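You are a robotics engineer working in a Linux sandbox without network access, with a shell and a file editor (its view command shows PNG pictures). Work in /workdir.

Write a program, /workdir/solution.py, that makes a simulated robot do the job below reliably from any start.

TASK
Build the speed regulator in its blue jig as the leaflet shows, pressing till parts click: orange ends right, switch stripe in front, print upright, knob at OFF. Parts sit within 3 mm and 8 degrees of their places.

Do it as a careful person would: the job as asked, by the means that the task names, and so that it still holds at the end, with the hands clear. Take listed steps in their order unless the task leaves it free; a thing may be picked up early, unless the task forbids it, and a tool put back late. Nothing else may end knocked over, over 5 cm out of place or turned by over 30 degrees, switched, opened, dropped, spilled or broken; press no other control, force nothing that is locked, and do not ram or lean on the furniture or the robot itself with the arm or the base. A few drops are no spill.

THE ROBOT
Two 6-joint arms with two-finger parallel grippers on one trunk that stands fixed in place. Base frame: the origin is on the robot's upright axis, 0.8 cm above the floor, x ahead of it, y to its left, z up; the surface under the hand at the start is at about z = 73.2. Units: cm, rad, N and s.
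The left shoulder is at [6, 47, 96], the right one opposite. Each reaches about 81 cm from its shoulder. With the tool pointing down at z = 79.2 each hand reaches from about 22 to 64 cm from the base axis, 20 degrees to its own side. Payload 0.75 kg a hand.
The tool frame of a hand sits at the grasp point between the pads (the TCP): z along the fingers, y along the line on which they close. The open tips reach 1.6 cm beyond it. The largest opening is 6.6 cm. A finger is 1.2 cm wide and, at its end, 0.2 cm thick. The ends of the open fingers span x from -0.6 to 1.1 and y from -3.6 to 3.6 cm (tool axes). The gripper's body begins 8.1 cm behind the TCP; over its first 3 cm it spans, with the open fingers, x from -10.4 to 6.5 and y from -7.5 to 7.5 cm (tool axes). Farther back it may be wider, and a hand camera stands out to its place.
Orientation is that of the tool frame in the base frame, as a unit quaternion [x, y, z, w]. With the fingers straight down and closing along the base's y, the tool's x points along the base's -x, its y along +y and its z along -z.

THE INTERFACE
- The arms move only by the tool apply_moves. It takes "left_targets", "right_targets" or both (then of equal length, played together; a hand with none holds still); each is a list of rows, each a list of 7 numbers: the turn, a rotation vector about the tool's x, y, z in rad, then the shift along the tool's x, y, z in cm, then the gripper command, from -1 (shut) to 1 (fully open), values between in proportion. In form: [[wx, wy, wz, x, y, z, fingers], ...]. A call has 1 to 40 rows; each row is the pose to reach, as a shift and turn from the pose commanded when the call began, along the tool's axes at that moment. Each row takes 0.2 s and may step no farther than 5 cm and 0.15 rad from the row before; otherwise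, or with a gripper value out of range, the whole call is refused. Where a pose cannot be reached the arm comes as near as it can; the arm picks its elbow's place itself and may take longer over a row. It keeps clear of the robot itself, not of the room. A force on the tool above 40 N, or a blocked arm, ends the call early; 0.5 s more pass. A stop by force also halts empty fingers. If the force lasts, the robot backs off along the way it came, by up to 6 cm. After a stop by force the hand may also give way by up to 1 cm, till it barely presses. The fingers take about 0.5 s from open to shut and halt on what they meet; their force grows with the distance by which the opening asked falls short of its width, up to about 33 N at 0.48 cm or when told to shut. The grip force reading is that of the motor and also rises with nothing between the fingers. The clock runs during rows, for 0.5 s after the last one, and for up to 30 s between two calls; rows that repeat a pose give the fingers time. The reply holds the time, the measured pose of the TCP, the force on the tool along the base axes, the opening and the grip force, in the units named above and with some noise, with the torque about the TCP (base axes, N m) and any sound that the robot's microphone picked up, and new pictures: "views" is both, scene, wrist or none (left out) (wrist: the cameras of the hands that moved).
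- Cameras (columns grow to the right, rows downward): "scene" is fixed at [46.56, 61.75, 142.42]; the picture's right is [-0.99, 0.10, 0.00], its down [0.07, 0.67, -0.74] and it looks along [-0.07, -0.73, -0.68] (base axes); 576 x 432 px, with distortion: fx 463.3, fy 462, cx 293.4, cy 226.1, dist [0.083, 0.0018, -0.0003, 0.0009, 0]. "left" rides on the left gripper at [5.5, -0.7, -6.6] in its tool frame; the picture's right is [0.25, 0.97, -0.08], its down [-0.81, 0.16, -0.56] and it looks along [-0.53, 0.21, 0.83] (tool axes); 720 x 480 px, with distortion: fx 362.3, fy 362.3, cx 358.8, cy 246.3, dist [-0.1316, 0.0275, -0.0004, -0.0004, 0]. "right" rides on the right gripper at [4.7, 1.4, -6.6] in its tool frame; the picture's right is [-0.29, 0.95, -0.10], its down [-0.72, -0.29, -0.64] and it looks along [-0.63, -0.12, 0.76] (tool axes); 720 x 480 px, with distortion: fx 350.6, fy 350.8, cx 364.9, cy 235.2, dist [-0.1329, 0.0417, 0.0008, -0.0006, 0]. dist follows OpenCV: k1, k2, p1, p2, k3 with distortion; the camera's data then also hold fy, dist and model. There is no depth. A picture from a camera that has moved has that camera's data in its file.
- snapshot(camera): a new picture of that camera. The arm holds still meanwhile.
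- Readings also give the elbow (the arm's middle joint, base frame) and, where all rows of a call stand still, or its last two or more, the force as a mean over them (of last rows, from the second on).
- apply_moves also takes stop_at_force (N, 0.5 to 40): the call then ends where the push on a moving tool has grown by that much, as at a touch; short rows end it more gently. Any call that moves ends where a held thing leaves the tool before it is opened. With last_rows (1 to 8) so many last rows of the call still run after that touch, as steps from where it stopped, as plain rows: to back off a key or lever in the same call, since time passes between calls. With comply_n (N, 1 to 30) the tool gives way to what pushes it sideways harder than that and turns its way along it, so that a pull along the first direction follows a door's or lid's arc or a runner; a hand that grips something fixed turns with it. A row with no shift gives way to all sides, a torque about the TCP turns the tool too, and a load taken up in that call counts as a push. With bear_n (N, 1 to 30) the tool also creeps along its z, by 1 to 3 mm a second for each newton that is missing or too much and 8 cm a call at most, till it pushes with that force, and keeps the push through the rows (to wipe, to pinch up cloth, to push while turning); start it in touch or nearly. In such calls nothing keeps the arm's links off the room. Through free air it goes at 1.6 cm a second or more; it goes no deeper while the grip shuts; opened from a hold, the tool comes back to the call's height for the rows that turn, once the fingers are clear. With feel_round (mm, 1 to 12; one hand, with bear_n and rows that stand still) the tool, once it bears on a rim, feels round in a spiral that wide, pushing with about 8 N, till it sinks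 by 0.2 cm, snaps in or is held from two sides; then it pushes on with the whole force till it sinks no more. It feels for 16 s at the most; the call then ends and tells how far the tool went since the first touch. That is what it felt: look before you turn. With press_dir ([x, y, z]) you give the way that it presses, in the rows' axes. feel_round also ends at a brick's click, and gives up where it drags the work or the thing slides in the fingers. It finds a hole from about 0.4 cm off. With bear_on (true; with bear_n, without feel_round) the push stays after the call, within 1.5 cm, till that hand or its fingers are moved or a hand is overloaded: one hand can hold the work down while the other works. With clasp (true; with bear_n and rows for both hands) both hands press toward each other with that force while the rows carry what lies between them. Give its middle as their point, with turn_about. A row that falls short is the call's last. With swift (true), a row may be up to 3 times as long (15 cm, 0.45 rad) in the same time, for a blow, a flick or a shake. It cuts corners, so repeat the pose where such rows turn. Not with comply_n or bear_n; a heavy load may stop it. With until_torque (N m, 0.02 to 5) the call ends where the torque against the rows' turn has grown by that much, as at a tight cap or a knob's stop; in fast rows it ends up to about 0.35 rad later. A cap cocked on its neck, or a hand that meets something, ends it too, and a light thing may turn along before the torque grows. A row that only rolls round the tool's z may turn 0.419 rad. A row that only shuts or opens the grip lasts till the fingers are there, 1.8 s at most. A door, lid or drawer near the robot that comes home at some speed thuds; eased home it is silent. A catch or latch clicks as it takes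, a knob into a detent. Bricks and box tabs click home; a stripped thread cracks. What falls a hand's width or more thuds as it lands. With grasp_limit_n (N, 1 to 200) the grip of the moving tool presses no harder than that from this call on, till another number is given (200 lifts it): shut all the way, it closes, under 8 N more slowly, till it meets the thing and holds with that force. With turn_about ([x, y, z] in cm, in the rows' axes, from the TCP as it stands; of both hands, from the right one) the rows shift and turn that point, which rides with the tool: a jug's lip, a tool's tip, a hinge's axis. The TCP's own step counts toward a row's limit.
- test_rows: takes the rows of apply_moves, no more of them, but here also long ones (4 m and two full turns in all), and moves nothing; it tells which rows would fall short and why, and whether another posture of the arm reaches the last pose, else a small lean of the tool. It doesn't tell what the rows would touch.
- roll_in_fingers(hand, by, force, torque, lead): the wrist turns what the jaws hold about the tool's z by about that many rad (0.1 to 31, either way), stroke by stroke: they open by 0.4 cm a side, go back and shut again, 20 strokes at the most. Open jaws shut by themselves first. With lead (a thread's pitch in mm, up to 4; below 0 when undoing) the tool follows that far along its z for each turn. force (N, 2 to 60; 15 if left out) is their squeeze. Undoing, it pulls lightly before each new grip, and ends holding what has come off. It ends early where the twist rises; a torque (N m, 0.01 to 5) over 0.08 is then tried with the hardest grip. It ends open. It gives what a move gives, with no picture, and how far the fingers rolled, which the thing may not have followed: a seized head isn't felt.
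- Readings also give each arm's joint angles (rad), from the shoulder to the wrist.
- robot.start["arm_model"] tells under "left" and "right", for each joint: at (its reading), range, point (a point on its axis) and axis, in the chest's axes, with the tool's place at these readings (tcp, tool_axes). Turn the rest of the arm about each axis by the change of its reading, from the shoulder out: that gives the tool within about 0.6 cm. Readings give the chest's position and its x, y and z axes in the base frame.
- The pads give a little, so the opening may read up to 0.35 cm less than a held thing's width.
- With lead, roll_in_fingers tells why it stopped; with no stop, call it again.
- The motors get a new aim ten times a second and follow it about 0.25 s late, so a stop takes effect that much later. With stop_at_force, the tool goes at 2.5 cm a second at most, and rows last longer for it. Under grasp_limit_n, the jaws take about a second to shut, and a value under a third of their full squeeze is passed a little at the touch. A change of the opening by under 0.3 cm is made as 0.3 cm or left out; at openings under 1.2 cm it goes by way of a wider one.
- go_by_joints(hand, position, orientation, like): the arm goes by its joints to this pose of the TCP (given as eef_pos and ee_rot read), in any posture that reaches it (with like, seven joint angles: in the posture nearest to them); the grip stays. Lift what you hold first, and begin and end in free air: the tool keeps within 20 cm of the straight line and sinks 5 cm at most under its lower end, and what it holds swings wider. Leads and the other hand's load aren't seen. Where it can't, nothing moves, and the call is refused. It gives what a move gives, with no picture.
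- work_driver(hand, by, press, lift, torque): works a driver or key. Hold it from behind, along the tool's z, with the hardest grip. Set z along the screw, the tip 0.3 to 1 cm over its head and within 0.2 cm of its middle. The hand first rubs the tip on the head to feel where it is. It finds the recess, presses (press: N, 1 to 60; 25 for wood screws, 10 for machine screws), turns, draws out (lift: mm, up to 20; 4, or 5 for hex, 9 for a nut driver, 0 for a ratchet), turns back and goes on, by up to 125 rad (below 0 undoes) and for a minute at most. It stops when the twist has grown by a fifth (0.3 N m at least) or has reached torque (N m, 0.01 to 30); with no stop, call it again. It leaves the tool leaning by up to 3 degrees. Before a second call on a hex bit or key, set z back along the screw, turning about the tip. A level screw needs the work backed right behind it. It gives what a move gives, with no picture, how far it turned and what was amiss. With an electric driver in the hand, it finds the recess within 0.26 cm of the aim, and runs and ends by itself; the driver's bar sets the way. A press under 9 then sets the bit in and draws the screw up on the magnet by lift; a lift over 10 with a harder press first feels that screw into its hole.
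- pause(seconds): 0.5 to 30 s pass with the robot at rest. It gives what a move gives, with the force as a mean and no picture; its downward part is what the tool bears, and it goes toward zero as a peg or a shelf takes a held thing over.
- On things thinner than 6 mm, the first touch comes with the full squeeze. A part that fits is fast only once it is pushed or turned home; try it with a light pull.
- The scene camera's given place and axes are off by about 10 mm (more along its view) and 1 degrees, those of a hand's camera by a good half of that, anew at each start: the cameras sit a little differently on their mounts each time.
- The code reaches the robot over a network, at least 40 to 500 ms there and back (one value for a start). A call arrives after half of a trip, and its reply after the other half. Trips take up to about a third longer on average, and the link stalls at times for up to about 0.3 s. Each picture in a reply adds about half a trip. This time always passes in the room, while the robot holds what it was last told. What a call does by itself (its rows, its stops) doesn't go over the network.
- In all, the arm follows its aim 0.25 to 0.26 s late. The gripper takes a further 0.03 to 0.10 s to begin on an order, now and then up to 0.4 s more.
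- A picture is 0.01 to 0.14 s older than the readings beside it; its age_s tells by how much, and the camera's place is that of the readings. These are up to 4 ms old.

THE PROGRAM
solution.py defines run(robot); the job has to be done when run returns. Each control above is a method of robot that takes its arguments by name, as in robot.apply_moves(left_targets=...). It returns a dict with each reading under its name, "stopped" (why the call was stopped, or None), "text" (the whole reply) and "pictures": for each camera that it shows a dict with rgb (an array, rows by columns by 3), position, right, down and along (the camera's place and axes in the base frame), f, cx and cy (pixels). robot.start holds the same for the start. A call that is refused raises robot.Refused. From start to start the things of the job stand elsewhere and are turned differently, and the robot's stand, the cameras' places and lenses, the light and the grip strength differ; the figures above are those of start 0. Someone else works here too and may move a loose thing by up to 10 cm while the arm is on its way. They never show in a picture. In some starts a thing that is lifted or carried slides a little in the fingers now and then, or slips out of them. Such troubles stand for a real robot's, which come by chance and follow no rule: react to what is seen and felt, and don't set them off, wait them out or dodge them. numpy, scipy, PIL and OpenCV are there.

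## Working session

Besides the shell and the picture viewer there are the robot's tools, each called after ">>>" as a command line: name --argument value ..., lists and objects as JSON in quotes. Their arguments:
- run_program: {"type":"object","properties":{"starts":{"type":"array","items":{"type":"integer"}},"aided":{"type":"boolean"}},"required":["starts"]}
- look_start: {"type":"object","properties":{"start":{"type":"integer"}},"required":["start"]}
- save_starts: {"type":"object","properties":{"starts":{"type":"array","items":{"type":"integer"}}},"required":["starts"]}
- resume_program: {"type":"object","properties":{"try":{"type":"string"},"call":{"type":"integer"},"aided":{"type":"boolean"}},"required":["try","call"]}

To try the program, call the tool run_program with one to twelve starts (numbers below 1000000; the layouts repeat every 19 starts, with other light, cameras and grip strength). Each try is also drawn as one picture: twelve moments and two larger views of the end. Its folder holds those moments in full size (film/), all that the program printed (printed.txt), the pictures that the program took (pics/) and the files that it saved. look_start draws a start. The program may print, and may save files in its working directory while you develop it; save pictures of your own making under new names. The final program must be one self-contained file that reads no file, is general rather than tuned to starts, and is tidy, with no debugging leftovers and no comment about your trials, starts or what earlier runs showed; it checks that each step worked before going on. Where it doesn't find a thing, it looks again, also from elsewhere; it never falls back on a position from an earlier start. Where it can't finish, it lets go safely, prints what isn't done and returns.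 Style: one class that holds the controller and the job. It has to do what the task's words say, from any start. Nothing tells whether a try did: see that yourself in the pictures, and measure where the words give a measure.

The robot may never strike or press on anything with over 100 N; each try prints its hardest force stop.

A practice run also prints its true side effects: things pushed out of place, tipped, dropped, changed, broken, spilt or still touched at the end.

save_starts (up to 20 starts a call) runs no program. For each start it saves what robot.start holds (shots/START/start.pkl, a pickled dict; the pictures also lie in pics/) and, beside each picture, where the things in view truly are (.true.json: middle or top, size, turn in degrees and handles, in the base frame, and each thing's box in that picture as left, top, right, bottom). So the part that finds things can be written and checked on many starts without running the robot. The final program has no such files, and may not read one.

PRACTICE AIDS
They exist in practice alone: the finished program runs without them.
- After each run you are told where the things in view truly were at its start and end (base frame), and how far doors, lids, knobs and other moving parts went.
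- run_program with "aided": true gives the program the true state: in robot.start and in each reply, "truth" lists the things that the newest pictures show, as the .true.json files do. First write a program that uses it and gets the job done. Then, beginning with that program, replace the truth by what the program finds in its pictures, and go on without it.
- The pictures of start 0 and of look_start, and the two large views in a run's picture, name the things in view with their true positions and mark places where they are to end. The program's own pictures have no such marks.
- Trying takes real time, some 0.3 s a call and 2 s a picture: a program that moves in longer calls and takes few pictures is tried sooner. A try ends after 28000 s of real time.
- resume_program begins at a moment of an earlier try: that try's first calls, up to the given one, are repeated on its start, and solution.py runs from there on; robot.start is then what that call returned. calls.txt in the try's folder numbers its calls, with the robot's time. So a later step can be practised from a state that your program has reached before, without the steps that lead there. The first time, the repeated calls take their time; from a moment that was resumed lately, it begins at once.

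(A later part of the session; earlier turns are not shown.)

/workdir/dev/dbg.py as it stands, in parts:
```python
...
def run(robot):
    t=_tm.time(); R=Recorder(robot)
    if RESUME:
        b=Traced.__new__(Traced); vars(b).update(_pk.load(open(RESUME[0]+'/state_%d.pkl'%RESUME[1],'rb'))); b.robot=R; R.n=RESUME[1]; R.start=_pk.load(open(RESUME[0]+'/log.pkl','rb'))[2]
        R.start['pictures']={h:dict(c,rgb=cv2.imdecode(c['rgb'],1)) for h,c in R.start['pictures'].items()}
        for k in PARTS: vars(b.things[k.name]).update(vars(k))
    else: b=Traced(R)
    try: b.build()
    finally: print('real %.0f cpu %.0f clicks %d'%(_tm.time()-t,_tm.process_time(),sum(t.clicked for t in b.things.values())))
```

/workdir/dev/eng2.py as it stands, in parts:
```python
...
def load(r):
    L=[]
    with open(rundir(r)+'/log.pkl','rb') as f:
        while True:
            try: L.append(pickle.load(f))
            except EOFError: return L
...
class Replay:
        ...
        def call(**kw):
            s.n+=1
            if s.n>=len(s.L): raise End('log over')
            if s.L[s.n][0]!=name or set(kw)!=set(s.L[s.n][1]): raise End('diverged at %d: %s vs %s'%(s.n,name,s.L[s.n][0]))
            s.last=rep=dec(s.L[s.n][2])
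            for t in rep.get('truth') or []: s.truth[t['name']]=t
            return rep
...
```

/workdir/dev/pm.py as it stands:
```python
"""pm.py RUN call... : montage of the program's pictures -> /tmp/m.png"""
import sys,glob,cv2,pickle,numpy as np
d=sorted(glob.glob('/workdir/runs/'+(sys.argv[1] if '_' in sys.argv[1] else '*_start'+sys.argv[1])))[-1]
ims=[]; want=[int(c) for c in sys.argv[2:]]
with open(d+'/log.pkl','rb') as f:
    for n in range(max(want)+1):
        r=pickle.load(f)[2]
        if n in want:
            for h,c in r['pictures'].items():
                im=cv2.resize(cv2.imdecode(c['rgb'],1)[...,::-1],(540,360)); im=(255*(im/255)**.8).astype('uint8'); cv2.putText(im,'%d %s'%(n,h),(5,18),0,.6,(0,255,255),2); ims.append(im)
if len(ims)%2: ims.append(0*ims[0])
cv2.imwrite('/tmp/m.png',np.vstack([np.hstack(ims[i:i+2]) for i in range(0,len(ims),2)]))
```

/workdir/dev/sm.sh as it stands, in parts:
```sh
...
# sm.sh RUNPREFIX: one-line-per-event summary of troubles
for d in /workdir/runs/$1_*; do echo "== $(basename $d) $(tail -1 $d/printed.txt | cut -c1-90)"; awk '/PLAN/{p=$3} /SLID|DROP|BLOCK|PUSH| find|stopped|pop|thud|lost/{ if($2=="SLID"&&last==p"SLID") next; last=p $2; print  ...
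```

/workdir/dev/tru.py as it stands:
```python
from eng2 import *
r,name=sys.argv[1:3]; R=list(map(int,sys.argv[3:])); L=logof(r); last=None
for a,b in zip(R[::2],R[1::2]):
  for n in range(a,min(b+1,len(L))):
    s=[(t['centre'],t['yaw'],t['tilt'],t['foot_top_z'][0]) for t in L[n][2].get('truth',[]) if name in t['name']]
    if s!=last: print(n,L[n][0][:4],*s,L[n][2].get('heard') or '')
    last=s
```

>>> run_program --starts '[236,237,238,239,240,241,242,243,244,245,246,251]' --aided true

```text
start 236: the program ran to its end; ended at 884 s after 391 calls; force stops 0; side effects: none; picture: runs/027_start236/film.png
truly, at the start (base frame, cm): regulator backplate middle [65.4, 14.5, 76.6], turned -105.0 degrees; circuit board middle [47.7, 19.3, 75.4], turned -121.0 degrees; yellow capacitor middle [37.4, -3.9, 75.3], turned -141.0 degrees; red capacitor middle [52.9, -31.2, 75.4], turned -96.0 degrees; blue capacitor middle [51.2, -38.1, 75.5], turned 96.0 degrees; rotary switch middle [38.1, -21.7, 76.5], turned -86.0 degrees; regulator cover middle [54.7, -23.6, 75.7], turned -105.0 degrees; regulator knob middle [41.9, -12.5, 75.4], turned -92.0 degrees; regulator leaflet middle [80.6, -21.4, 87.8], turned -85.0 degrees
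truly, at the end (base frame, cm): regulator backplate middle [54.4, -4.9, 76.3], turned -99.0 degrees; circuit board middle [54.4, -4.9, 77.1], turned -99.0 degrees; yellow capacitor middle [55.0, -1.2, 77.2], turned -98.0 degrees; red capacitor middle [54.7, -2.6, 77.3], turned -99.0 degrees; regulator cover middle [54.4, -4.9, 77.9], turned -99.0 degrees; regulator knob middle [54.4, -4.9, 80.1], turned -99.0 degrees
The speed regulator is built.
real 861 cpu 81 clicks 6

start 237: the program ran to its end; ended at 704 s after 379 calls; force stops 0; side effects: none; picture: runs/027_start237/film.png
truly, at the start (base frame, cm): regulator backplate middle [36.7, 12.0, 74.6], turned -83.0 degrees; circuit board middle [53.3, 25.4, 75.9], turned -82.0 degrees; yellow capacitor middle [39.2, 4.7, 74.5], turned -80.0 degrees; red capacitor middle [34.7, -12.6, 74.6], turned -65.0 degrees; blue capacitor middle [36.2, -16.9, 74.7], turned -102.0 degrees; rotary switch middle [41.3, -16.4, 75.8], turned -96.0 degrees; regulator cover middle [60.7, -12.2, 75.0], turned -78.0 degrees; regulator knob middle [50.1, -19.7, 74.6], turned -74.0 degrees
truly, at the end (base frame, cm): regulator backplate middle [49.0, 4.7, 75.6], turned -82.0 degrees; rotary switch middle [48.9, 4.8, 77.7], turned -82.0 degrees; regulator cover middle [49.0, 4.7, 77.1], turned -82.0 degrees; regulator knob middle [48.9, 4.8, 79.4], turned -83.0 degrees
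The speed regulator is built.
real 749 cpu 85 clicks 6

start 238: the program ran to its end; ended at 1032 s after 433 calls; force stops 0; side effects: none; picture: runs/027_start238/film.png
truly, at the start (base frame, cm): regulator backplate middle [40.5, 19.0, 74.7], turned -53.0 degrees; circuit board middle [57.2, 27.5, 76.0], turned -87.0 degrees; yellow capacitor middle [46.6, -4.5, 74.7], turned -60.0 degrees; red capacitor middle [46.6, -18.9, 74.8], turned 89.0 degrees; blue capacitor middle [45.8, -12.9, 74.9], turned 116.0 degrees; rotary switch middle [43.9, -28.0, 75.9], turned -73.0 degrees; regulator cover middle [57.3, -13.5, 75.1], turned -67.0 degrees; regulator knob middle [69.1, -17.6, 74.8], turned -57.0 degrees
truly, at the end (base frame, cm): regulator backplate middle [51.4, 7.1, 75.7], turned -87.0 degrees; regulator cover middle [51.4, 7.1, 77.2], turned -87.0 degrees; regulator knob middle [51.5, 7.1, 79.5], turned -85.0 degrees
The speed regulator is built.
real 941 cpu 88 clicks 6

start 239: the program ran to its end; ended at 703 s after 257 calls; force stops 0; side effects: none; picture: runs/027_start239/film.png
truly, at the start (base frame, cm): regulator backplate middle [43.3, 11.3, 75.7], turned -69.0 degrees; circuit board middle [60.2, 22.9, 77.0], turned -91.0 degrees; yellow capacitor middle [35.3, 1.3, 75.6], turned -67.0 degrees; red capacitor middle [57.6, -30.0, 75.7], turned 59.0 degrees; blue capacitor middle [48.0, -21.2, 75.8], turned -75.0 degrees; rotary switch middle [42.7, -23.2, 76.9], turned -58.0 degrees; regulator cover middle [61.2, -13.6, 76.1], turned -105.0 degrees; regulator knob middle [51.9, -19.1, 75.7], turned -145.0 degrees
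truly, at the end (base frame, cm): regulator backplate middle [53.0, 3.0, 76.7], turned -91.0 degrees; circuit board middle [53.0, 3.0, 77.9], turned -89.0 degrees; yellow capacitor middle [52.5, 5.8, 77.9], turned -179.0 degrees; red capacitor middle [57.6, -30.0, 75.7], turned 59.0 degrees; blue capacitor middle [48.0, -21.2, 75.8], turned -75.0 degrees; rotary switch middle [42.7, -23.2, 76.9], turned -58.0 degrees; regulator cover middle [61.2, -13.6, 76.1], turned -105.0 degrees; regulator knob middle [51.9, -19.1, 75.7], turned -145.0 degrees
Traceback (most recent call last):
  File "solution.py", line 1983, in assemble
    try: super().assemble(part)
         ~~~~~~~~~~~~~~~~^^^^^^
  File "solution.py", line 1857, in assemble
    self.hunt(part)
    ~~~~~~~~~^^^^^^
  File "solution.py", line 1976, in hunt
    s.keep(); s.cur=part; super().hunt(part)
                          ~~~~~~~~~~~~^^^^^^
  File "solution.py", line 1469, in hunt
    raise RuntimeError(f"the {thing.name} is nowhere to be seen")
RuntimeError: the yellow capacitor is nowhere to be seen
Cannot go on: the yellow capacitor is nowhere to be seen
Not done: the yellow capacitor is not fitted; the red capacitor is not fitted; the blue capacitor is not fitted; the switch is not fitted; the cover is not fitted; the knob is not fitted
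real 679 cpu 102 clicks 0

start 240: the program ran to its end; ended at 772 s after 328 calls; force stops 0; side effects: none; picture: runs/027_start240/film.png
truly, at the start (base frame, cm): regulator backplate middle [62.0, 15.5, 75.5], turned -116.0 degrees; circuit board middle [64.6, -18.9, 74.4], turned -108.0 degrees; yellow capacitor middle [45.2, -23.1, 74.2], turned -107.0 degrees; red capacitor middle [38.9, -17.6, 74.3], turned 111.0 degrees; blue capacitor middle [52.1, -18.0, 74.4], turned 115.0 degrees; rotary switch middle [46.2, -31.5, 75.5], turned -105.0 degrees; regulator cover middle [49.2, 16.7, 74.7], turned -107.0 degrees; regulator knob middle [57.6, -37.5, 74.3], turned -99.0 degrees
truly, at the end (base frame, cm): regulator backplate middle [52.6, -5.0, 75.3], turned -100.0 degrees; circuit board middle [52.7, -5.0, 76.1], turned -100.0 degrees; yellow capacitor middle [53.3, -1.3, 76.1], turned 80.0 degrees; blue capacitor middle [52.3, -7.1, 76.3], turned 80.0 degrees; regulator cover middle [43.6, -7.8, 74.7], turned -98.0 degrees; regulator knob middle [57.6, -37.5, 74.3], turned -99.0 degrees
Traceback (most recent call last):
  File "solution.py", line 1983, in assemble
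    try: super().assemble(part)
         ~~~~~~~~~~~~~~~~^^^^^^
  File "solution.py", line 1857, in assemble
    self.hunt(part)
    ~~~~~~~~~^^^^^^
  File "solution.py", line 1976, in hunt
    s.keep(); s.cur=part; super().hunt(part)
                          ~~~~~~~~~~~~^^^^^^
  File "solution.py", line 1469, in hunt
    raise RuntimeError(f"the {thing.name} is nowhere to be seen")
RuntimeError: the cover is nowhere to be seen
Cannot go on: the cover is nowhere to be seen
Not done: the cover is not fitted; the knob is not fitted
real 727 cpu 77 clicks 4

start 241: the program ran to its end; ended at 604 s after 315 calls; force stops 0; side effects: none; picture: runs/027_start241/film.png
truly, at the start (base frame, cm): regulator backplate middle [59.7, 22.8, 76.4], turned -85.0 degrees; circuit board middle [54.8, -21.4, 75.4], turned 101.0 degrees; yellow capacitor middle [35.8, -0.1, 75.3], turned -80.0 degrees; red capacitor middle [37.2, -24.2, 75.4], turned -124.0 degrees; blue capacitor middle [38.9, -6.9, 75.5], turned -130.0 degrees; rotary switch middle [47.6, -25.7, 76.5], turned -108.0 degrees; regulator cover middle [44.2, 22.4, 75.7], turned 82.0 degrees; regulator knob middle [42.3, -30.4, 75.4], turned -115.0 degrees
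truly, at the end (base frame, cm): regulator backplate middle [51.6, 1.5, 76.3], turned -96.0 degrees; rotary switch middle [51.6, 1.5, 78.4], turned -96.0 degrees; regulator cover middle [51.6, 1.5, 77.8], turned -96.0 degrees
The speed regulator is built.
real 667 cpu 71 clicks 6

start 242: the program ran to its end; ended at 1008 s after 498 calls; force stops 0; side effects: none; picture: runs/027_start242/film.png
truly, at the start (base frame, cm): regulator backplate middle [66.0, 11.3, 76.9], turned 61.0 degrees; circuit board middle [55.8, 17.8, 75.8], turned 123.0 degrees; yellow capacitor middle [37.7, -10.6, 75.7], turned -65.0 degrees; red capacitor middle [58.6, -35.1, 75.8], turned -66.0 degrees; blue capacitor middle [44.9, -12.8, 75.9], turned -77.0 degrees; rotary switch middle [51.4, -22.3, 76.9], turned -57.0 degrees; regulator cover middle [59.5, -24.4, 76.1], turned -102.0 degrees; regulator knob middle [34.8, -21.9, 75.8], turned -58.0 degrees
truly, at the end (base frame, cm): regulator backplate middle [55.0, -4.7, 76.7], turned -101.0 degrees; regulator cover middle [55.0, -4.7, 78.2], turned -101.0 degrees; regulator knob middle [55.1, -4.7, 80.5], turned -102.0 degrees
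The speed regulator is built.
real 991 cpu 118 clicks 6

start 243: the program ran to its end; ended at 603 s after 291 calls; force stops 0; side effects: none; picture: runs/027_start243/film.png
truly, at the start (base frame, cm): regulator backplate middle [55.3, -30.1, 75.4], turned 98.0 degrees; circuit board middle [63.1, 13.1, 76.7], turned -101.0 degrees; yellow capacitor middle [31.4, -4.8, 75.4], turned -120.0 degrees; red capacitor middle [38.4, -18.9, 75.5], turned -109.0 degrees; blue capacitor middle [48.0, -30.9, 75.6], turned 78.0 degrees; rotary switch middle [37.8, -31.4, 76.6], turned -121.0 degrees; regulator cover middle [41.0, 5.4, 75.8], turned 90.0 degrees; regulator knob middle [38.6, -24.9, 75.5], turned -120.0 degrees
truly, at the end (base frame, cm): regulator backplate middle [52.5, -5.2, 76.4], turned -101.0 degrees; circuit board middle [52.6, -5.2, 77.2], turned -101.0 degrees; regulator cover middle [52.5, -5.2, 77.9], turned -101.0 degrees; regulator knob middle [52.6, -5.2, 80.2], turned -103.0 degrees
The speed regulator is built.
real 667 cpu 69 clicks 6

start 244: the program ran to its end; ended at 1664 s after 809 calls; force stops 0; side effects: none; picture: runs/027_start244/film.png
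truly, at the start (base frame, cm): regulator backplate middle [50.1, -27.0, 75.4], turned -101.0 degrees; circuit board middle [63.4, 11.9, 76.5], turned -110.0 degrees; yellow capacitor middle [43.7, -8.3, 75.4], turned -95.0 degrees; red capacitor middle [44.6, -35.3, 75.5], turned 81.0 degrees; blue capacitor middle [57.2, -29.6, 75.6], turned -94.0 degrees; rotary switch middle [33.8, -36.6, 76.6], turned -138.0 degrees; regulator cover middle [47.3, 8.6, 75.8], turned -136.0 degrees; regulator knob middle [37.5, -10.5, 75.5], turned -82.0 degrees
truly, at the end (base frame, cm): regulator backplate middle [52.2, -7.2, 76.4], turned -104.0 degrees; circuit board middle [52.2, -7.1, 77.2], turned -104.0 degrees; yellow capacitor middle [53.1, -3.6, 77.3], turned -104.0 degrees; red capacitor middle [52.7, -4.9, 77.4], turned -103.0 degrees; blue capacitor middle [51.6, -9.3, 77.5], turned -104.0 degrees; rotary switch middle [52.2, -7.1, 78.5], turned -104.0 degrees; regulator cover middle [37.9, 1.9, 75.8], turned -121.0 degrees; regulator knob middle [37.5, -10.5, 75.5], turned -82.0 degrees
Traceback (most recent call last):
  File "solution.py", line 1983, in assemble
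    try: super().assemble(part)
         ~~~~~~~~~~~~~~~~^^^^^^
  File "solution.py", line 1870, in assemble
    raise RuntimeError(f"the {part.name} does not go into its place")
RuntimeError: the cover does not go into its place
Cannot go on: the cover does not go into its place
Not done: the cover is not fitted; the knob is not fitted
real 1584 cpu 196 clicks 4

start 245: the program ran to its end; ended at 599 s after 255 calls; force stops 0; side effects: none; picture: runs/027_start245/film.png
truly, at the start (base frame, cm): regulator backplate middle [57.8, 29.4, 75.5], turned 82.0 degrees; circuit board middle [64.4, -5.6, 74.4], turned 68.0 degrees; yellow capacitor middle [44.2, -7.3, 74.2], turned -123.0 degrees; red capacitor middle [60.3, -14.2, 74.3], turned 75.0 degrees; blue capacitor middle [59.1, -24.6, 74.4], turned 97.0 degrees; rotary switch middle [41.2, -21.2, 75.5], turned -65.0 degrees; regulator cover middle [38.2, 25.2, 74.7], turned -72.0 degrees; regulator knob middle [36.6, 1.4, 74.3], turned -77.0 degrees
truly, at the end (base frame, cm): regulator backplate middle [54.0, 8.4, 75.3], turned -85.0 degrees; circuit board middle [54.0, 8.5, 76.1], turned -86.0 degrees; yellow capacitor middle [53.7, 12.1, 76.1], turned 94.0 degrees; blue capacitor middle [59.1, -24.6, 74.4], turned 97.0 degrees; rotary switch middle [41.2, -21.2, 75.5], turned -65.0 degrees; regulator cover middle [38.2, 25.2, 74.7], turned -72.0 degrees
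Traceback (most recent call last):
  File "solution.py", line 1983, in assemble
    try: super().assemble(part)
         ~~~~~~~~~~~~~~~~^^^^^^
  File "solution.py", line 1857, in assemble
    self.hunt(part)
    ~~~~~~~~~^^^^^^
  File "solution.py", line 1976, in hunt
    s.keep(); s.cur=part; super().hunt(part)
                          ~~~~~~~~~~~~^^^^^^
  File "solution.py", line 1469, in hunt
    raise RuntimeError(f"the {thing.name} is nowhere to be seen")
RuntimeError: the red capacitor is nowhere to be seen
Cannot go on: the red capacitor is nowhere to be seen
Not done: the red capacitor is not fitted; the blue capacitor is not fitted; the switch is not fitted; the cover is not fitted; the knob is not fitted
real 592 cpu 73 clicks 1

start 246: the program ran to its end; ended at 1025 s after 463 calls; force stops 0; side effects: none; picture: runs/027_start246/film.png
truly, at the start (base frame, cm): regulator backplate middle [58.3, 27.1, 75.4], turned 102.0 degrees; circuit board middle [63.2, -14.0, 74.3], turned -104.0 degrees; yellow capacitor middle [36.4, -1.2, 74.2], turned 116.0 degrees; red capacitor middle [44.9, -9.1, 74.3], turned 94.0 degrees; blue capacitor middle [51.5, -22.7, 74.4], turned -80.0 degrees; rotary switch middle [45.5, -25.1, 75.4], turned -102.0 degrees; regulator cover middle [41.1, 15.2, 74.6], turned 72.0 degrees; regulator knob middle [59.1, -25.0, 74.3], turned -113.0 degrees
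truly, at the end (base frame, cm): regulator backplate middle [52.6, 6.5, 75.2], turned -90.0 degrees; regulator cover middle [52.6, 6.5, 76.7], turned -90.0 degrees; regulator knob middle [52.7, 6.4, 79.0], turned -91.0 degrees
The speed regulator is built.
real 952 cpu 93 clicks 6

start 251: the program ran to its end; ended at 978 s after 447 calls; force stops 0; side effects: none; picture: runs/027_start251/film.png
truly, at the start (base frame, cm): regulator backplate middle [39.7, 19.0, 74.0], turned -60.0 degrees; circuit board middle [60.2, 22.8, 75.3], turned -91.0 degrees; yellow capacitor middle [48.3, -8.5, 73.9], turned -125.0 degrees; red capacitor middle [65.8, -16.6, 74.0], turned 84.0 degrees; blue capacitor middle [32.6, -11.8, 74.1], turned -120.0 degrees; rotary switch middle [51.6, -26.7, 75.2], turned -100.0 degrees; regulator cover middle [55.4, -12.5, 74.4], turned -96.0 degrees; regulator knob middle [40.6, -11.4, 74.0], turned -65.0 degrees
truly, at the end (base frame, cm): regulator backplate middle [52.8, 2.9, 75.0], turned -91.0 degrees; regulator cover middle [52.8, 2.9, 76.5], turned -91.0 degrees; regulator knob middle [52.8, 2.9, 78.7], turned -93.0 degrees
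The speed regulator is built.
real 920 cpu 98 clicks 6
```

```bash
cd /workdir && rm -rf runs/00* runs/01[0-8]*; awk '/PLAN cover/{f=1} f' runs/027_start240/trace.txt | grep -v "\.track" | cut -c1-160 | head -70
```

```text
247 PLAN cover at[49.61 16.37 1.20] up[-.00 .00 1.00] z[-.00 -.00] yaw -107 left cost 4.5 w 5.6 lean 4 stop [33 0] up[.00 -.00 1.00]
250   track cover True 0.97 0.74 1.00 [-.2 .1 -.1][.04 -.00 .07]
252   track cover True 0.95 0.73 1.00 [-.3 .0 -.1][.03 -.01 .07]
253   descend x1  [-.07 .09 -.22]
254     nudge tipz 0.94 [-.09 -.04 -.14] F [-0 -0 1] w 6.6
255     grip tipz 0.87  F [-3 2 3] w 5.5
256   load 0.94 [.3 .1 .5][.01 .02 .12] -> [.2 .1 .4][-.03 .00 .04] 
259   load 0.90 [.1 .1 .1][.04 .01 .06] -> [.0 .1 .1][.01 .00 .02] 
261   descend x2  [.15 -.24 .26]
262   load 0.94 [.0 -.1 -.0][.02 .01 .06] -> [.0 -.1 -.0][.00 .00 .02] 
263     nudge z 0.51 [-.11 .13 -.56] F [0 -1 0] w 5.5
264     nudge z 0.11 [.02 -.02 -.40] F [2 -2 2] w 5.5
265     nudge z 0.00 [-.01 .01 -.11] F [-2 4 7] w 5.5
267     grip z -0.01  F [0 -1 0] w 6.6
268 PLAN cover at[32.95 -.13 1.20] up[.00 -.00 1.00] z[-.00 .00] yaw 120 right cost 2.0 w 5.6 lean 12 seat
271   track cover True 0.97 0.70 1.00 [-.2 -.0 .1][.01 -.07 .04]
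273   track cover True 0.95 0.69 0.81 [-.0 .1 -.1][-.01 .02 .06]
275   descend x2  [-.06 -.11 -.13]
276     nudge tipz 0.78 [-.08 -.12 -.40] F [-1 -5 1] w 6.6
277     grip tipz 0.78  F [-0 -0 2] w 5.47
278   load 0.92 [-.4 -.2 -.2][.00 -.00 .06] -> [-.3 -.1 -.1][.01 -.01 .02] 
280    !! TESTDROP row 32 [2.5 -.7 13.4][-.51 -1.19 6.18] w 0.0
281     grip tip[-.74 -1.28 6.93]  F [-4 -3 -0] w 6.47
282   DROPPED cover
284   track board True 0.66 0.44 0.56 [.3 .2 .2][-.12 .07 .01]
284  find cover False 0.00 
286  find cover False 0.00 
288  find cover False 0.00 
290  find cover False 0.00 
292  find cover False 0.27 
295  find cover False 0.00 
298  find cover False 0.00 
300  find cover False 0.11 
303  find cover False 0.35 
305  find cover False 0.00 
307  find cover False 0.31 
310  find cover False 0.00 
313   track backpl None 0.89 0.60 0.13 [-.4 .0 .0][.04 .01 .03]
313  find cover False 0.00 
316  find cover False 0.00 
319   track backpl None 0.88 0.63 0.07 [.1 -.2 -.1][-.01 -.00 -.01]
319  find cover False 0.00 
322  find cover False 0.00 
324  find cover False 0.00 
327  find cover False 0.00 
327 GIVEUP
```

```bash
cd /workdir && awk '/PLAN cover/{f=1} f' runs/027_start244/trace.txt | grep -v "\.track" | cut -c1-160 | head -70
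```

```text
261 PLAN cover at[46.98 9.37 1.20] up[-.00 .00 1.00] z[-.00 -.00] yaw -135 right cost 4.0 w 5.6 lean 32 seat
264   track cover True 0.96 0.96 1.00 [-.0 .2 -.3][.03 -.14 .03]
266   track cover True 0.95 0.94 0.78 [-.1 .4 -.4][.01 -.11 .03]
267   descend x1  [.01 .01 -.07]
268     nudge tipz 1.06 [.02 .03 -.24] F [-5 -6 2] w 6.58
269     grip tipz 1.17  F [1 1 1] w 5.5
270   load 0.83 [-.1 .5 -.2][.02 -.01 .08] -> [-.1 .4 -.2][.02 -.01 .02] 
272    !! TESTDROP row 32 z 11.69 w 0.0
273     grip tipz 12.03  F [1 1 -0] w 6.53
274   DROPPED cover
276   track board True 0.61 0.53 0.56 [.2 -.1 -.5][-.11 .05 .01]
276  find cover False 0.32 
278  find cover True 0.52 at[41.62 7.50 1.36] up[-.02 -.05 1.00] z[-.05 .02] yaw 82
280   track cover True 0.87 0.65 0.98 [2.7 -.9 .6][.11 .04 -.16]
280  find cover False 0.57 
280   marks True [] turned
280  EXAMINED at[41.65 7.59 1.20] up[.00 .00 1.00] z[.00 .00] yaw -97 TRUE[42.0 7.0 1.1] yaw 82.0 tilt 180
280 PLAN cover at[41.65 7.59 1.20] up[.00 .00 1.00] z[.00 .00] yaw -97 right cost 2.4 w 5.6 lean 20 seat
282   track cover True 0.89 0.66 0.92 [.0 -.0 .1][-.02 .03 -.01]
282   marks True [] turned
282 PLAN cover at[41.67 7.64 1.19] up[-.05 -.01 1.00] z[-.01 .05] yaw 83 left cost 4.1 w 5.6 lean 1 stop [33 2] up[.00 .00 1.00]
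285   track cover True 0.67 0.69 1.00 [-2.2 .2 -.5][.03 .02 -.02]
287   track board None 0.78 0.14 0.13 [.1 .1 -.2][-.01 .00 .01]
287   track cover True 0.86 0.68 0.84 [2.2 -2.5 -.3][.03 .01 .08]
289   descend x2  [.04 -.01 -.03]
290     nudge tipz 0.71 [-.11 .07 -.51] F [-1 1 2] w 6.6
291     grip tipz 0.71  F [-1 3 2] w 5.47
292   load 0.85 [.1 .2 -.2][-.02 .01 .09] -> [.1 .3 -.2][-.04 -.00 .04] 
295   load 0.84 [.1 .0 .0][.02 .01 .05] -> [.0 .0 .0][.00 .00 .02] 
296   descend x1  [.13 .05 -.00]
297   load 0.85 [.0 -.0 .0][.01 .01 .03] -> [-.0 -.0 .0][.00 .00 .01] 
298     nudge z 0.38 [-.06 .01 -.43] F [-1 -1 1] w 5.47
299     nudge z 0.04 [-.01 -.01 -.34] F [-0 -1 1] w 5.47
300     nudge z 0.03 [.05 -.06 -.01] F [-0 2 4] w 5.47
302     grip z 0.05  F [-1 0 0] w 6.58
303 PLAN cover at[33.01 2.49 1.20] up[.00 .00 1.00] z[.00 .00] yaw 120 right cost 1.7 w 5.6 lean 8 seat
306   track cover True 0.62 0.65 0.82 [-2.9 -7.7 -1.5][-.14 -.10 .10]
308   track cover True 0.56 0.65 0.51 [-.5 -1.2 -1.0][-.16 .06 -.18]
308   marks True [] turned
308 PLAN cover at[33.15 2.19 1.04] up[-.15 .04 .99] z[.03 -.16] yaw -62 right cost 1.9 w 5.6 lean 16 seat
310   track cover True 0.47 0.58 0.91 [-1.1 -.0 .8][.01 -.01 -.04]
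310   marks True [] turned
310 PLAN cover at[33.07 2.25 1.03] up[.11 .03 .99] z[.08 -.08] yaw 119 right cost 2.4 w 5.6 lean -4 seat
312   track cover True 0.82 0.58 0.68 [-1.7 5.4 1.0][.08 -.08 .12]
312   marks False [] 
314   track cover True 0.81 0.54 0.38 [-.6 3.3 .4][.10 -.07 .11]
316   descend x2  [.04 -.00 .04]
317     nudge tipz 0.88 [-.09 -.02 -.47] F [-0 -0 1] w 6.53
318     grip tipz 0.83  F [-1 -3 2] w 5.47
319   load 0.82 [-.1 -.2 -.0][.01 .00 .08] -> [-.1 -.1 -.0][-.01 .00 .03] 
322   load 0.80 [-.1 -.1 .0][.01 -.01 .04] -> [-.0 -.1 .0][-.01 -.00 .02] 
324   descend x2 BLOCKED [.38 .02 1.17]
326   load 0.82 [-.0 -.1 -.0][.03 -.00 .03] -> [-.0 -.1 .0][.01 -.00 .01] 
327     nudge z 0.57 [-.03 -.06 -.34] F [1 1 1] w 5.47
328     nudge z 0.17 [-.02 -.05 -.40] F [1 2 1] w 5.47
329     nudge z 0.07 [.02 .08 -.11] F [-1 -1 4] w 5.47
331     grip z -0.02  F [-2 -3 -0] w 6.58
332 PLAN cover at[37.60 2.54 1.20] up[.00 .00 1.00] z[-.00 -.00] yaw -120 right cost 1.8 w 5.6 lean -8 seat
334   track cover True 0.84 0.61 0.68 [-.0 .0 .1][.04 .02 .02]
334   marks False [] 
336   track cover True 0.82 0.55 0.41 [-.0 -.0 .0][-.02 .00 .01]
337   descend x1  [-.01 .01 -.02]
338     nudge tipz 0.88 [-.01 .04 -.40] F [2 1 1] w 6.58
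339     grip tipz 0.86  F [2 1 5] w 5.47
340   load 0.83 [.1 -.1 -.1][-.02 .00 .03] -> [.0 -.1 -.1][-.02 .00 .02] 
343   load 0.80 [-.0 -.0 -.0][.00 .00 .02] -> [-.0 -.0 -.0][-.00 .00 .01] 
345   descend x2 BLOCKED [.31 -.01 1.18]
347   load 0.82 [.0 -.1 -.0][-.00 -.00 .01] -> [.0 -.1 -.0][-.00 -.00 .00] 
348     nudge z 0.56 [-.02 -.04 -.41] F [1 2 1] w 5.47
349     nudge z 0.14 [-.02 -.02 -.43] F [1 2 1] w 5.47
```

```bash
cd /workdir && for d in runs/0*; do [ -f $d/trace.txt ] && awk -v d=$(basename $d) '/PLAN/{p=$3} /left the tool/{print d,p,$1,$6,"| prev:",substr(prev,1,50); w=1} w&&/EXAMINED/{print "      ",substr($0,1,150); w=0} !/track/{prev=$0}' $d/trace.txt; done; ls -d runs/0* | wc -l;  python3 dev/pm.py 027_start240 292 303 307 300
```

```text
021_start27 backplate 71 4 | prev: 70   load 0.70 [-.3 .1 -.1][-.00 -.01 .07] -> [-.3
024_start201 red 134 12 | prev: 132   load 0.60 [.1 .3 .0][.02 .01 -.04] -> [.0 -.
024_start202 board 86 10 | prev: 84   load 0.83 [-.1 -.1 .5][.02 -.03 .01] -> [-.1 
024_start208 backplate 33 34 | prev: 31   load 0.72 [-.1 -.0 -.1][-.03 -.00 .01] -> [-.
024_start208 board 50 8 | prev: 49   load 0.72 [.1 .2 -.1][-.00 .01 -.00] -> [.1 .
024_start208 board 64 5 | prev: 62   load 0.81 [-.2 .2 .8][-.01 -.05 -.00] -> [-.1
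025_start223 yellow 174 5 | prev: 172   SLID 0.13 [-.0 -.0 -.0][.00 .00 .00] -> [.0 
       179  EXAMINED at[39.55 -7.53 .76] up[-.00 .00 1.00] z[-.00 .00] yaw 148 TRUE[39.1 -7.4 1.1] yaw -31.0 tilt 0
026_start227 backplate 37 8 | prev: 34   load 0.58 [1.0 -.0 .1][.06 .03 -.76] -> [.9 -
       44  EXAMINED at[52.40 7.00 1.82] up[-.00 -.00 1.00] z[.00 -.00] yaw -90 TRUE[52.6 6.5 1.7] yaw -91.0 tilt 0
026_start233 red 143 3 | prev: 142   descend x1 BLOCKED [.17 -.05 .58]
       150  EXAMINED at[48.90 16.11 3.05] up[-.52 .23 .82] z[.14 .55] yaw 100 TRUE[48.8 15.9 3.1] yaw -75.0 tilt 34
026_start234 switch 472 8 | prev: 470   load 0.57 [.9 -.9 .1][.02 .02 -.01] -> [.4 -
       477  EXAMINED at[42.66 2.65 1.00] up[-1.00 .00 -.00] z[.98 -.21] yaw -12 TRUE[42.4 2.8 1.0] yaw -12.0 tilt 90
026_start235 board 80 4 | prev: 79   load 0.61 [.1 .3 -.2][-.05 .01 -.02] -> [.1 .
       85  EXAMINED at[47.86 10.27 .95] up[-.00 -.00 1.00] z[.00 -.00] yaw -74 TRUE[48.1 10.3 .9] yaw -73.0 tilt 0
026_start235 blue 227 19 | prev: 225   load 0.41 [-.7 -.5 -.1][.02 -.03 -.01] -> [-
       232  EXAMINED at[40.44 -19.20 1.00] up[.00 1.00 .00] z[.91 -.41] yaw 66 TRUE[40.8 -19.2 1.1] yaw 66.0 tilt 90
027_start239 yellow 199 5 | prev: 197   load 0.30 [.4 .0 -.1][-.00 -.01 -.02] -> [.2
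       211  EXAMINED lost TRUE[52.5 5.8 3.1] yaw -179.0 tilt 91
027_start242 backplate 54 7 | prev: 52   load 0.70 [-.0 -.4 -.1][.11 .00 -.01] -> [-.0
       60  EXAMINED at[34.56 6.50 .78] up[.00 -.00 1.00] z[.00 .00] yaw -92 TRUE[34.2 6.6 .8] yaw -92.0 tilt 0
027_start242 board 97 7 | prev: 95   load 0.75 [.3 -.2 -.2][.07 .03 .09] -> [.2 -.
       103  EXAMINED at[54.71 16.85 .95] up[.00 .00 1.00] z[.00 .00] yaw 128 TRUE[54.3 17.0 .7] yaw 128.0 tilt 0
027_start243 backplate 36 3 | prev: 35   descend x1 BLOCKED [-.06 -.10 -.20]
       45  EXAMINED at[52.15 -5.79 1.81] up[.00 .00 1.00] z[-.00 .00] yaw -102 TRUE[52.5 -5.3 1.9] yaw -101.0 tilt 0
58
```

View /tmp/m.png

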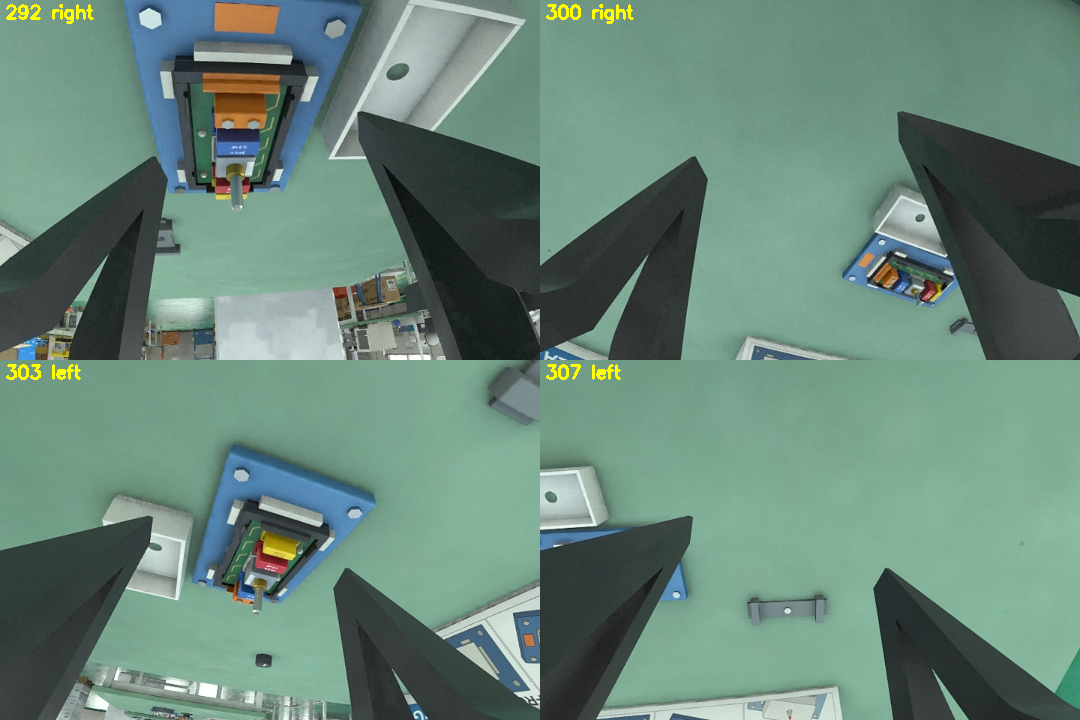

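```bash
cd /workdir && awk '/TESTDROP/{f=1} f' runs/027_start239/trace.txt | grep -v "\.track" | grep -E "TESTDROP|EXAM|PLAN|find|stopped|SLID|load|grip|BLOCK|track board" | cut -c1-160 | tail -75; awk '/PLAN red/{f=1} f' runs/027_start245/trace.txt | grep -E "TESTDROP|EXAM|PLAN|find|stopped|SLID|BLOCK" | cut -c1-160 | head -30; python3 dev/tru.py 027_start245 red 150 255
```

```text
129  find yellow False 0.00 
132  find yellow False 0.48 
134  find yellow False 0.40 
134  EXAMINED at[52.71 5.76 2.49] up[-.93 .01 -.38] z[-.02 -.93] yaw -90 TRUE[53.1 5.4 2.6] yaw -91.0 tilt 113
134 PLAN yellow capacitor at[52.71 5.76 2.49] up[-.93 .01 -.38] z[-.02 -.93] yaw -90 left cost 96.3 w 2.0 lean -20 stop [46 -10] up[-.17 -.00 -.99]
144     grip tip[1.73 -.04 .38]  F [-6 5 4] w 2.27
145     grip tip[1.77 .01 .28]  F [-2 2 0] w 3.37
146 PLAN yellow capacitor at[52.71 5.76 2.49] up[-.93 .01 -.37] z[-.02 -.93] yaw -90 left cost 96.8 w 2.0 lean 32 stop [38 -13] up[-.17 -.00 -.99]
153     grip tip[1.52 -.06 .44]  F [0 0 0] w 2.28
154     grip tip[1.52 -.05 .44]  F [-0 0 1] w 3.38
155 PLAN yellow capacitor at[52.70 5.76 2.50] up[-.93 .01 -.37] z[-.01 -.93] yaw -90 left cost 97.5 w 2.0 lean -20 stop [46 -10] up[-.17 -.00 -.99]
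159  find yellow True 0.41 at[52.51 6.18 2.67] up[-1.00 -.01 .06] z[.03 -1.00] yaw -89
162  find yellow True 0.40 at[52.69 5.96 2.37] up[-.92 .05 -.39] z[.07 -.92] yaw -83
165  find yellow False 0.39 
167  find yellow False 0.16 
169  find yellow False 0.42 
169  EXAMINED at[52.55 5.82 2.52] up[-.92 .04 -.38] z[.08 -.92] yaw -83 TRUE[52.9 5.5 2.6] yaw -89.0 tilt 113
169 NO PLAN yellow capacitor at[52.55 5.82 2.52] up[-.92 .04 -.38] z[.08 -.92] yaw -83
169 PLAN yellow capacitor at[52.55 5.82 2.52] up[-.92 .04 -.38] z[.08 -.92] yaw -83 left cost 52.5 w 1.5 lean 18 stop [40 27] up[-1.00 .00 -.00]
171   track board False 0.02 -0.02 0.76 [-.1 .0 .1][-.05 -.01 -.05]
171  find yellow True 0.52 at[53.11 -4.12 .76] up[.00 .00 1.00] z[.00 -.00] yaw 88
175  find yellow False 0.29 
175  EXAMINED lost TRUE[52.9 5.5 2.6] yaw -89.0 tilt 113
179  find yellow True 0.43 at[52.60 5.79 2.43] up[-.93 .05 -.37] z[.09 -.92] yaw -81
182  find yellow False 0.38 
185  find yellow False 0.41 
187  find yellow False 0.23 
189  find yellow False 0.30 
189  EXAMINED at[52.55 5.83 2.53] up[-.92 .04 -.38] z[.08 -.92] yaw -83 TRUE[52.9 5.5 2.6] yaw -89.0 tilt 113
189 NO PLAN yellow capacitor at[52.55 5.83 2.53] up[-.92 .04 -.38] z[.08 -.92] yaw -83
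189 PLAN yellow capacitor at[52.55 5.83 2.53] up[-.92 .04 -.38] z[.08 -.92] yaw -83 left cost 53.2 w 1.5 lean -22 stop [51 21] up[-1.00 -.00 .00]
196     grip tip[1.19 .01 .43]  F [-6 7 2] w 1.54
197   load 0.30 [.4 .0 -.1][-.00 -.01 -.02] -> [.2 .0 -.1][-.00 -.01 -.01] 
199    !! stopped in row 5 (left hand): the held thing left the tool; the commanded pose is now the measured one {} w 0.0
200     grip tip[-2.59 -.65 3.09]  F [0 0 -0] w 2.4
203   track board None 0.26 0.42 0.94 [.3 -.7 .3][.13 .12 .12]
203  find yellow False 0.15 
205   track board True 0.41 0.47 0.99 [1.2 -.0 .0][.05 .18 .26]
205  find yellow False 0.33 
207  find yellow True 0.43 at[52.25 6.28 3.36] up[.59 -.34 -.74] z[-.17 .66] yaw -45
209   track board None 0.14 0.30 0.60 [.4 -.0 .3][.01 .11 .02]
209  find yellow False 0.25 
211   track board None 0.28 0.43 0.75 [.4 -.3 -.3][.04 .02 .19]
211  find yellow False 0.23 
211  EXAMINED lost TRUE[52.5 5.8 3.1] yaw -179.0 tilt 91
213   track board None 0.25 0.41 0.91 [.8 -.5 .2][.10 .11 .14]
213  find yellow False 0.29 
215   track board True 0.39 0.48 0.98 [.9 -.1 .1][.12 .17 .25]
215  find yellow False 0.36 
217  find yellow False 0.42 
219   track board True 0.35 0.40 0.98 [.6 -.1 .1][.02 .15 .18]
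219  find yellow False 0.31 
221   track board None 0.33 0.41 0.96 [1.5 .4 .3][.20 -.06 .18]
221  find yellow False 0.32 
223   track board None 0.21 0.33 0.39 [.3 -.0 -.3][.08 .12 .14]
223  find yellow False 0.24 
226  find yellow False 0.00 
229   track board None 0.34 0.37 0.96 [.2 -.2 .1][.00 .13 .14]
229  find yellow False 0.39 
231   track board None 0.24 0.42 0.82 [.3 -.8 -.0][.05 .05 .17]
231  find yellow False 0.00 
233  find yellow False 0.00 
236  find yellow False 0.00 
238   track board True 0.41 0.61 0.52 [.1 -.1 .3][-.15 .08 .22]
238  find yellow False 0.12 
241   track board None 0.32 0.68 0.08 [.3 -.3 .4][.09 .22 .16]
241  find yellow False 0.23 
244  find yellow False 0.00 
247   track board True 0.40 0.40 0.98 [.7 -.1 .0][.02 .17 .17]
247  find yellow False 0.29 
250   track board True 0.44 0.59 0.65 [.7 .7 .2][-.20 .12 .29]
250  find yellow False 0.11 
253  find yellow False 0.00 
256   track board True 0.46 0.44 0.39 [.3 -.1 .6][-.10 .13 .19]
256  find yellow False 0.00 
144 PLAN red capacitor at[60.39 -15.01 .86] up[-.00 -.00 1.00] z[-.00 .00] yaw 74 right cost 5.4 w 0.9 lean 16 stop [28 0] up[-.00 -.00 1.00]
164 PLAN red capacitor at[28.03 -.00 .86] up[-.00 .00 1.00] z[.00 .00] yaw -60 left cost 2.4 w 2.0 lean 8 seat
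176    !! TESTDROP row 9 z 5.05 w 0.0
180  find red ca True 0.88 at[34.93 2.04 .45] up[-1.00 .00 -.00] z[.79 -.61] yaw -38
182  find red ca False 0.72 
185  find red ca False 0.00 
187  find red ca False 0.86 
189  find red ca False 0.82 
189  EXAMINED at[34.93 2.05 .45] up[-1.00 -.00 .00] z[.79 -.61] yaw -37 TRUE[34.6 2.5 .4] yaw -33.0 tilt 90
189 PLAN red capacitor at[34.93 2.05 .45] up[-1.00 -.00 .00] z[.79 -.61] yaw -37 right cost 10.9 w 2.0 lean -40 stop [28 -0] up[-.17 .00 .99]
191  find red ca False 0.00 
193  find red ca True 0.82 at[34.93 2.08 .45] up[-1.00 -.00 -.00] z[-.78 .62] yaw 141
195  find red ca False 0.85 
197  find red ca False 0.00 
197  EXAMINED lost TRUE[34.6 2.5 .4] yaw -33.0 tilt 90
199  find red ca True 0.80 at[34.92 2.10 .45] up[-1.00 -.00 .00] z[-.79 .61] yaw 142
201  find red ca False 0.84 
203  find red ca False 0.00 
203  EXAMINED lost TRUE[34.6 2.5 .4] yaw -33.0 tilt 90
205  find red ca True 0.83 at[34.92 2.08 .45] up[-1.00 -.00 -.00] z[-.79 .62] yaw 142
207  find red ca False 0.85 
209  find red ca False 0.00 
209  EXAMINED lost TRUE[34.6 2.5 .4] yaw -33.0 tilt 90
211  find red ca False 0.78 
213  find red ca False 0.87 
215  find red ca False 0.73 
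217  find red ca False 0.81 
219  find red ca False 0.78 
222  find red ca False 0.84 
225  find red ca False 0.84 
150 appl ([60.3, -14.2, 74.3], 75.0, 0, 73.5) 
152 appl ([60.3, -14.2, 74.3], 75.0, 1, 73.5) 
154 appl ([60.1, -14.2, 75.8], 75.0, 1, 75.0) 
155 appl ([28.1, 0.2, 76.2], -59.0, 1, 75.3) 
157 appl ([27.8, 0.3, 75.1], -59.0, 1, 74.3) 
159 appl ([27.7, 0.3, 74.8], -59.0, 1, 73.9) 
160 appl ([27.7, 0.3, 74.4], -59.0, 1, 73.6) 
161 appl ([27.7, 0.3, 74.3], -59.0, 1, 73.5) 
162 appl ([27.7, 0.3, 74.4], -59.0, 1, 73.5) 
163 appl ([27.6, 0.3, 74.3], -58.0, 0, 73.5) 
173 appl ([27.7, 0.4, 74.3], -58.0, 0, 73.5) 
175 appl ([27.7, 0.5, 75.9], -58.0, 0, 75.0) 
176 appl ([34.6, 2.5, 73.9], -33.0, 90, 73.5) 
```

```bash
cd /workdir && awk '$1>=180 && $1<=210' runs/027_start245/trace.txt | cut -c1-160 ; python3 dev/pm.py 027_start245 185 191 197 195
```

```text
180   .track jig True 0.84 0.78 0.39 [.1 -.1 -.0][.02 -.01 -.01]
180   .track backpl True 0.65 0.58 0.15 [-.1 .2 .0][-.03 -.04 .02]
180   marks False [-1.0 .0 .0 .0] turned
180  find red ca True 0.88 at[34.93 2.04 .45] up[-1.00 .00 -.00] z[.79 -.61] yaw -38
182   track red ca True 0.88 0.87 0.41 [-.9 -.0 -.3][.05 -.04 -.00]
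182  find red ca False 0.72 
182   marks False [.0 .0 .0 .0] 
185   .track jig True 0.88 0.81 0.33 [.1 -.0 -.1][.01 -.11 -.02]
185   .track backpl True 0.84 0.63 0.30 [-1.0 .2 -.3][-.01 -.07 .01]
185   track red ca True 0.93 0.86 0.59 [.1 -.0 .1][.01 .09 -.07]
185  find red ca False 0.00 
185   marks False [.0 .0 -1.0 .0] 
187   .track jig True 0.79 0.81 0.17 [.0 .0 -.1][-.00 -.07 .05]
187   .track backpl True 0.79 0.76 0.12 [-.2 -.1 -.1][-.00 -.06 .04]
187   track board None 0.70 -0.02 0.13 [.0 .4 .5][-.04 -.06 .05]
187   track red ca True 0.93 0.92 0.94 [.2 -.3 .2][.07 .08 -.05]
187  find red ca False 0.86 
187   marks False [.0 .0 -.8 .0] 
189   track red ca True 0.92 0.86 0.84 [-.1 -.2 -.2][.14 -.07 -.02]
189  find red ca False 0.82 
189   marks False [.0 .0 .0 -1.0] 
189  EXAMINED at[34.93 2.05 .45] up[-1.00 -.00 .00] z[.79 -.61] yaw -37 TRUE[34.6 2.5 .4] yaw -33.0 tilt 90
189 PLAN red capacitor at[34.93 2.05 .45] up[-1.00 -.00 .00] z[.79 -.61] yaw -37 right cost 10.9 w 2.0 lean -40 stop [28 -0] up[-.17 .00 .99]
191   track red ca None 0.74 0.72 0.23 [.1 -.2 .1][.04 .01 -.02]
191  find red ca False 0.00 
193   .track jig True 0.94 0.64 0.27 [.2 .1 -.3][.05 -.01 -.01]
193   .track backpl True 0.83 0.46 0.28 [-.3 -.0 -.2][.04 .04 -.03]
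193   .track board True 0.65 0.34 0.44 [-.4 -.5 -.6][-.09 .05 -.01]
193   marks False [.0 .0 .0 .0] 
193  find red ca True 0.82 at[34.93 2.08 .45] up[-1.00 -.00 -.00] z[-.78 .62] yaw 141
195   .track jig True 0.88 0.56 0.19 [.4 .2 -.0][-.05 .01 .04]
195   track backpl None 0.71 0.49 0.16 [.3 -.0 .1][-.05 .03 .01]
195   track red ca True 0.97 0.88 1.00 [-1.3 .3 -.1][.04 -.03 -.03]
195  find red ca False 0.85 
195   marks False [-.8 .0 .0 .0] turned
197   track red ca None 0.98 0.70 0.16 [.1 -.0 .0][.06 -.02 -.03]
197  find red ca False 0.00 
197  EXAMINED lost TRUE[34.6 2.5 .4] yaw -33.0 tilt 90
199   .track jig True 0.93 0.67 0.26 [.2 .1 -.2][.04 -.03 -.02]
199   .track backpl True 0.82 0.46 0.26 [-.3 -.1 -.2][.01 .02 -.04]
199   .track board True 0.74 0.34 0.40 [-.2 -.5 -.1][-.00 .02 -.02]
199   marks False [.0 .0 .0 .0] 
199  find red ca True 0.80 at[34.92 2.10 .45] up[-1.00 -.00 .00] z[-.79 .61] yaw 142
201   .track jig True 0.87 0.58 0.18 [.3 .1 -.2][-.03 -.02 .03]
201   track red ca True 0.96 0.87 0.99 [-.3 .4 -.0][.06 .01 -.10]
201  find red ca False 0.84 
201   marks False [-.7 .0 .0 .0] turned
203   track red ca None 0.99 0.73 0.16 [-.2 -.0 .0][.05 -.03 -.05]
203  find red ca False 0.00 
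203  EXAMINED lost TRUE[34.6 2.5 .4] yaw -33.0 tilt 90
205   .track jig True 0.92 0.63 0.26 [.3 .0 -.3][.04 -.00 .00]
205   .track backpl True 0.82 0.45 0.26 [-.3 -.1 -.2][.03 .04 -.03]
205   .track board True 0.72 0.32 0.41 [-.3 -.3 -.0][-.01 .03 -.01]
205   marks False [.0 .0 .0 .0] 
205  find red ca True 0.83 at[34.92 2.08 .45] up[-1.00 -.00 -.00] z[-.79 .62] yaw 142
207   .track jig True 0.85 0.59 0.17 [.3 .2 -.1][.00 -.00 .01]
207   track red ca True 0.96 0.88 1.00 [-.6 .1 -.1][.02 .03 -.01]
207  find red ca False 0.85 
207   marks False [-.8 .0 .0 .0] turned
209   track red ca None 0.98 0.65 0.14 [-.2 -.0 .0][.04 -.04 .01]
209  find red ca False 0.00 
209  EXAMINED lost TRUE[34.6 2.5 .4] yaw -33.0 tilt 90
```

View /tmp/m.png

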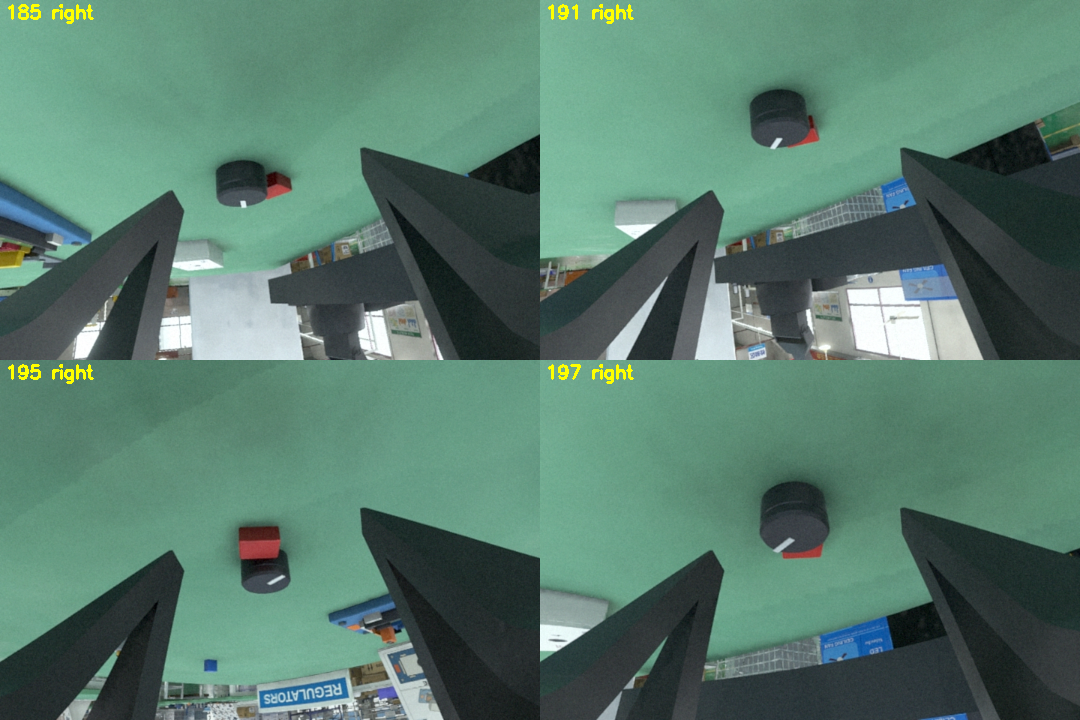

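```bash
cd /workdir && cat > dev/pz.py <<'E'
"""pz.py RUN call... : zoomed central crops -> /tmp/m.png"""
import sys,glob,cv2,pickle,numpy as np
d=sorted(glob.glob('/workdir/runs/'+(sys.argv[1] if '_' in sys.argv[1] else '*_start'+sys.argv[1])))[-1]
ims=[]; want=[int(c) for c in sys.argv[2:]]
with open(d+'/log.pkl','rb') as f:
    for n in range(max(want)+1):
        r=pickle.load(f)[2]
        if n in want:
            for h,c in r['pictures'].items():
                im=cv2.resize(cv2.imdecode(c['rgb'],1)[90:370,220:500,::-1],(400,400),interpolation=cv2.INTER_CUBIC); im=(255*(im/255)**.8).astype('uint8'); cv2.putText(im,'%d %s'%(n,h),(5,18),0,.6,(0,255,255),2); ims.append(im)
while len(ims)%3: ims.append(0*ims[0])
cv2.imwrite('/tmp/m.png',np.vstack([np.hstack(ims[i:i+3]) for i in range(0,len(ims),3)]))
E
python3 dev/pz.py 027_start239 132 134 197 207 209 211
```

```text
(no output)
```

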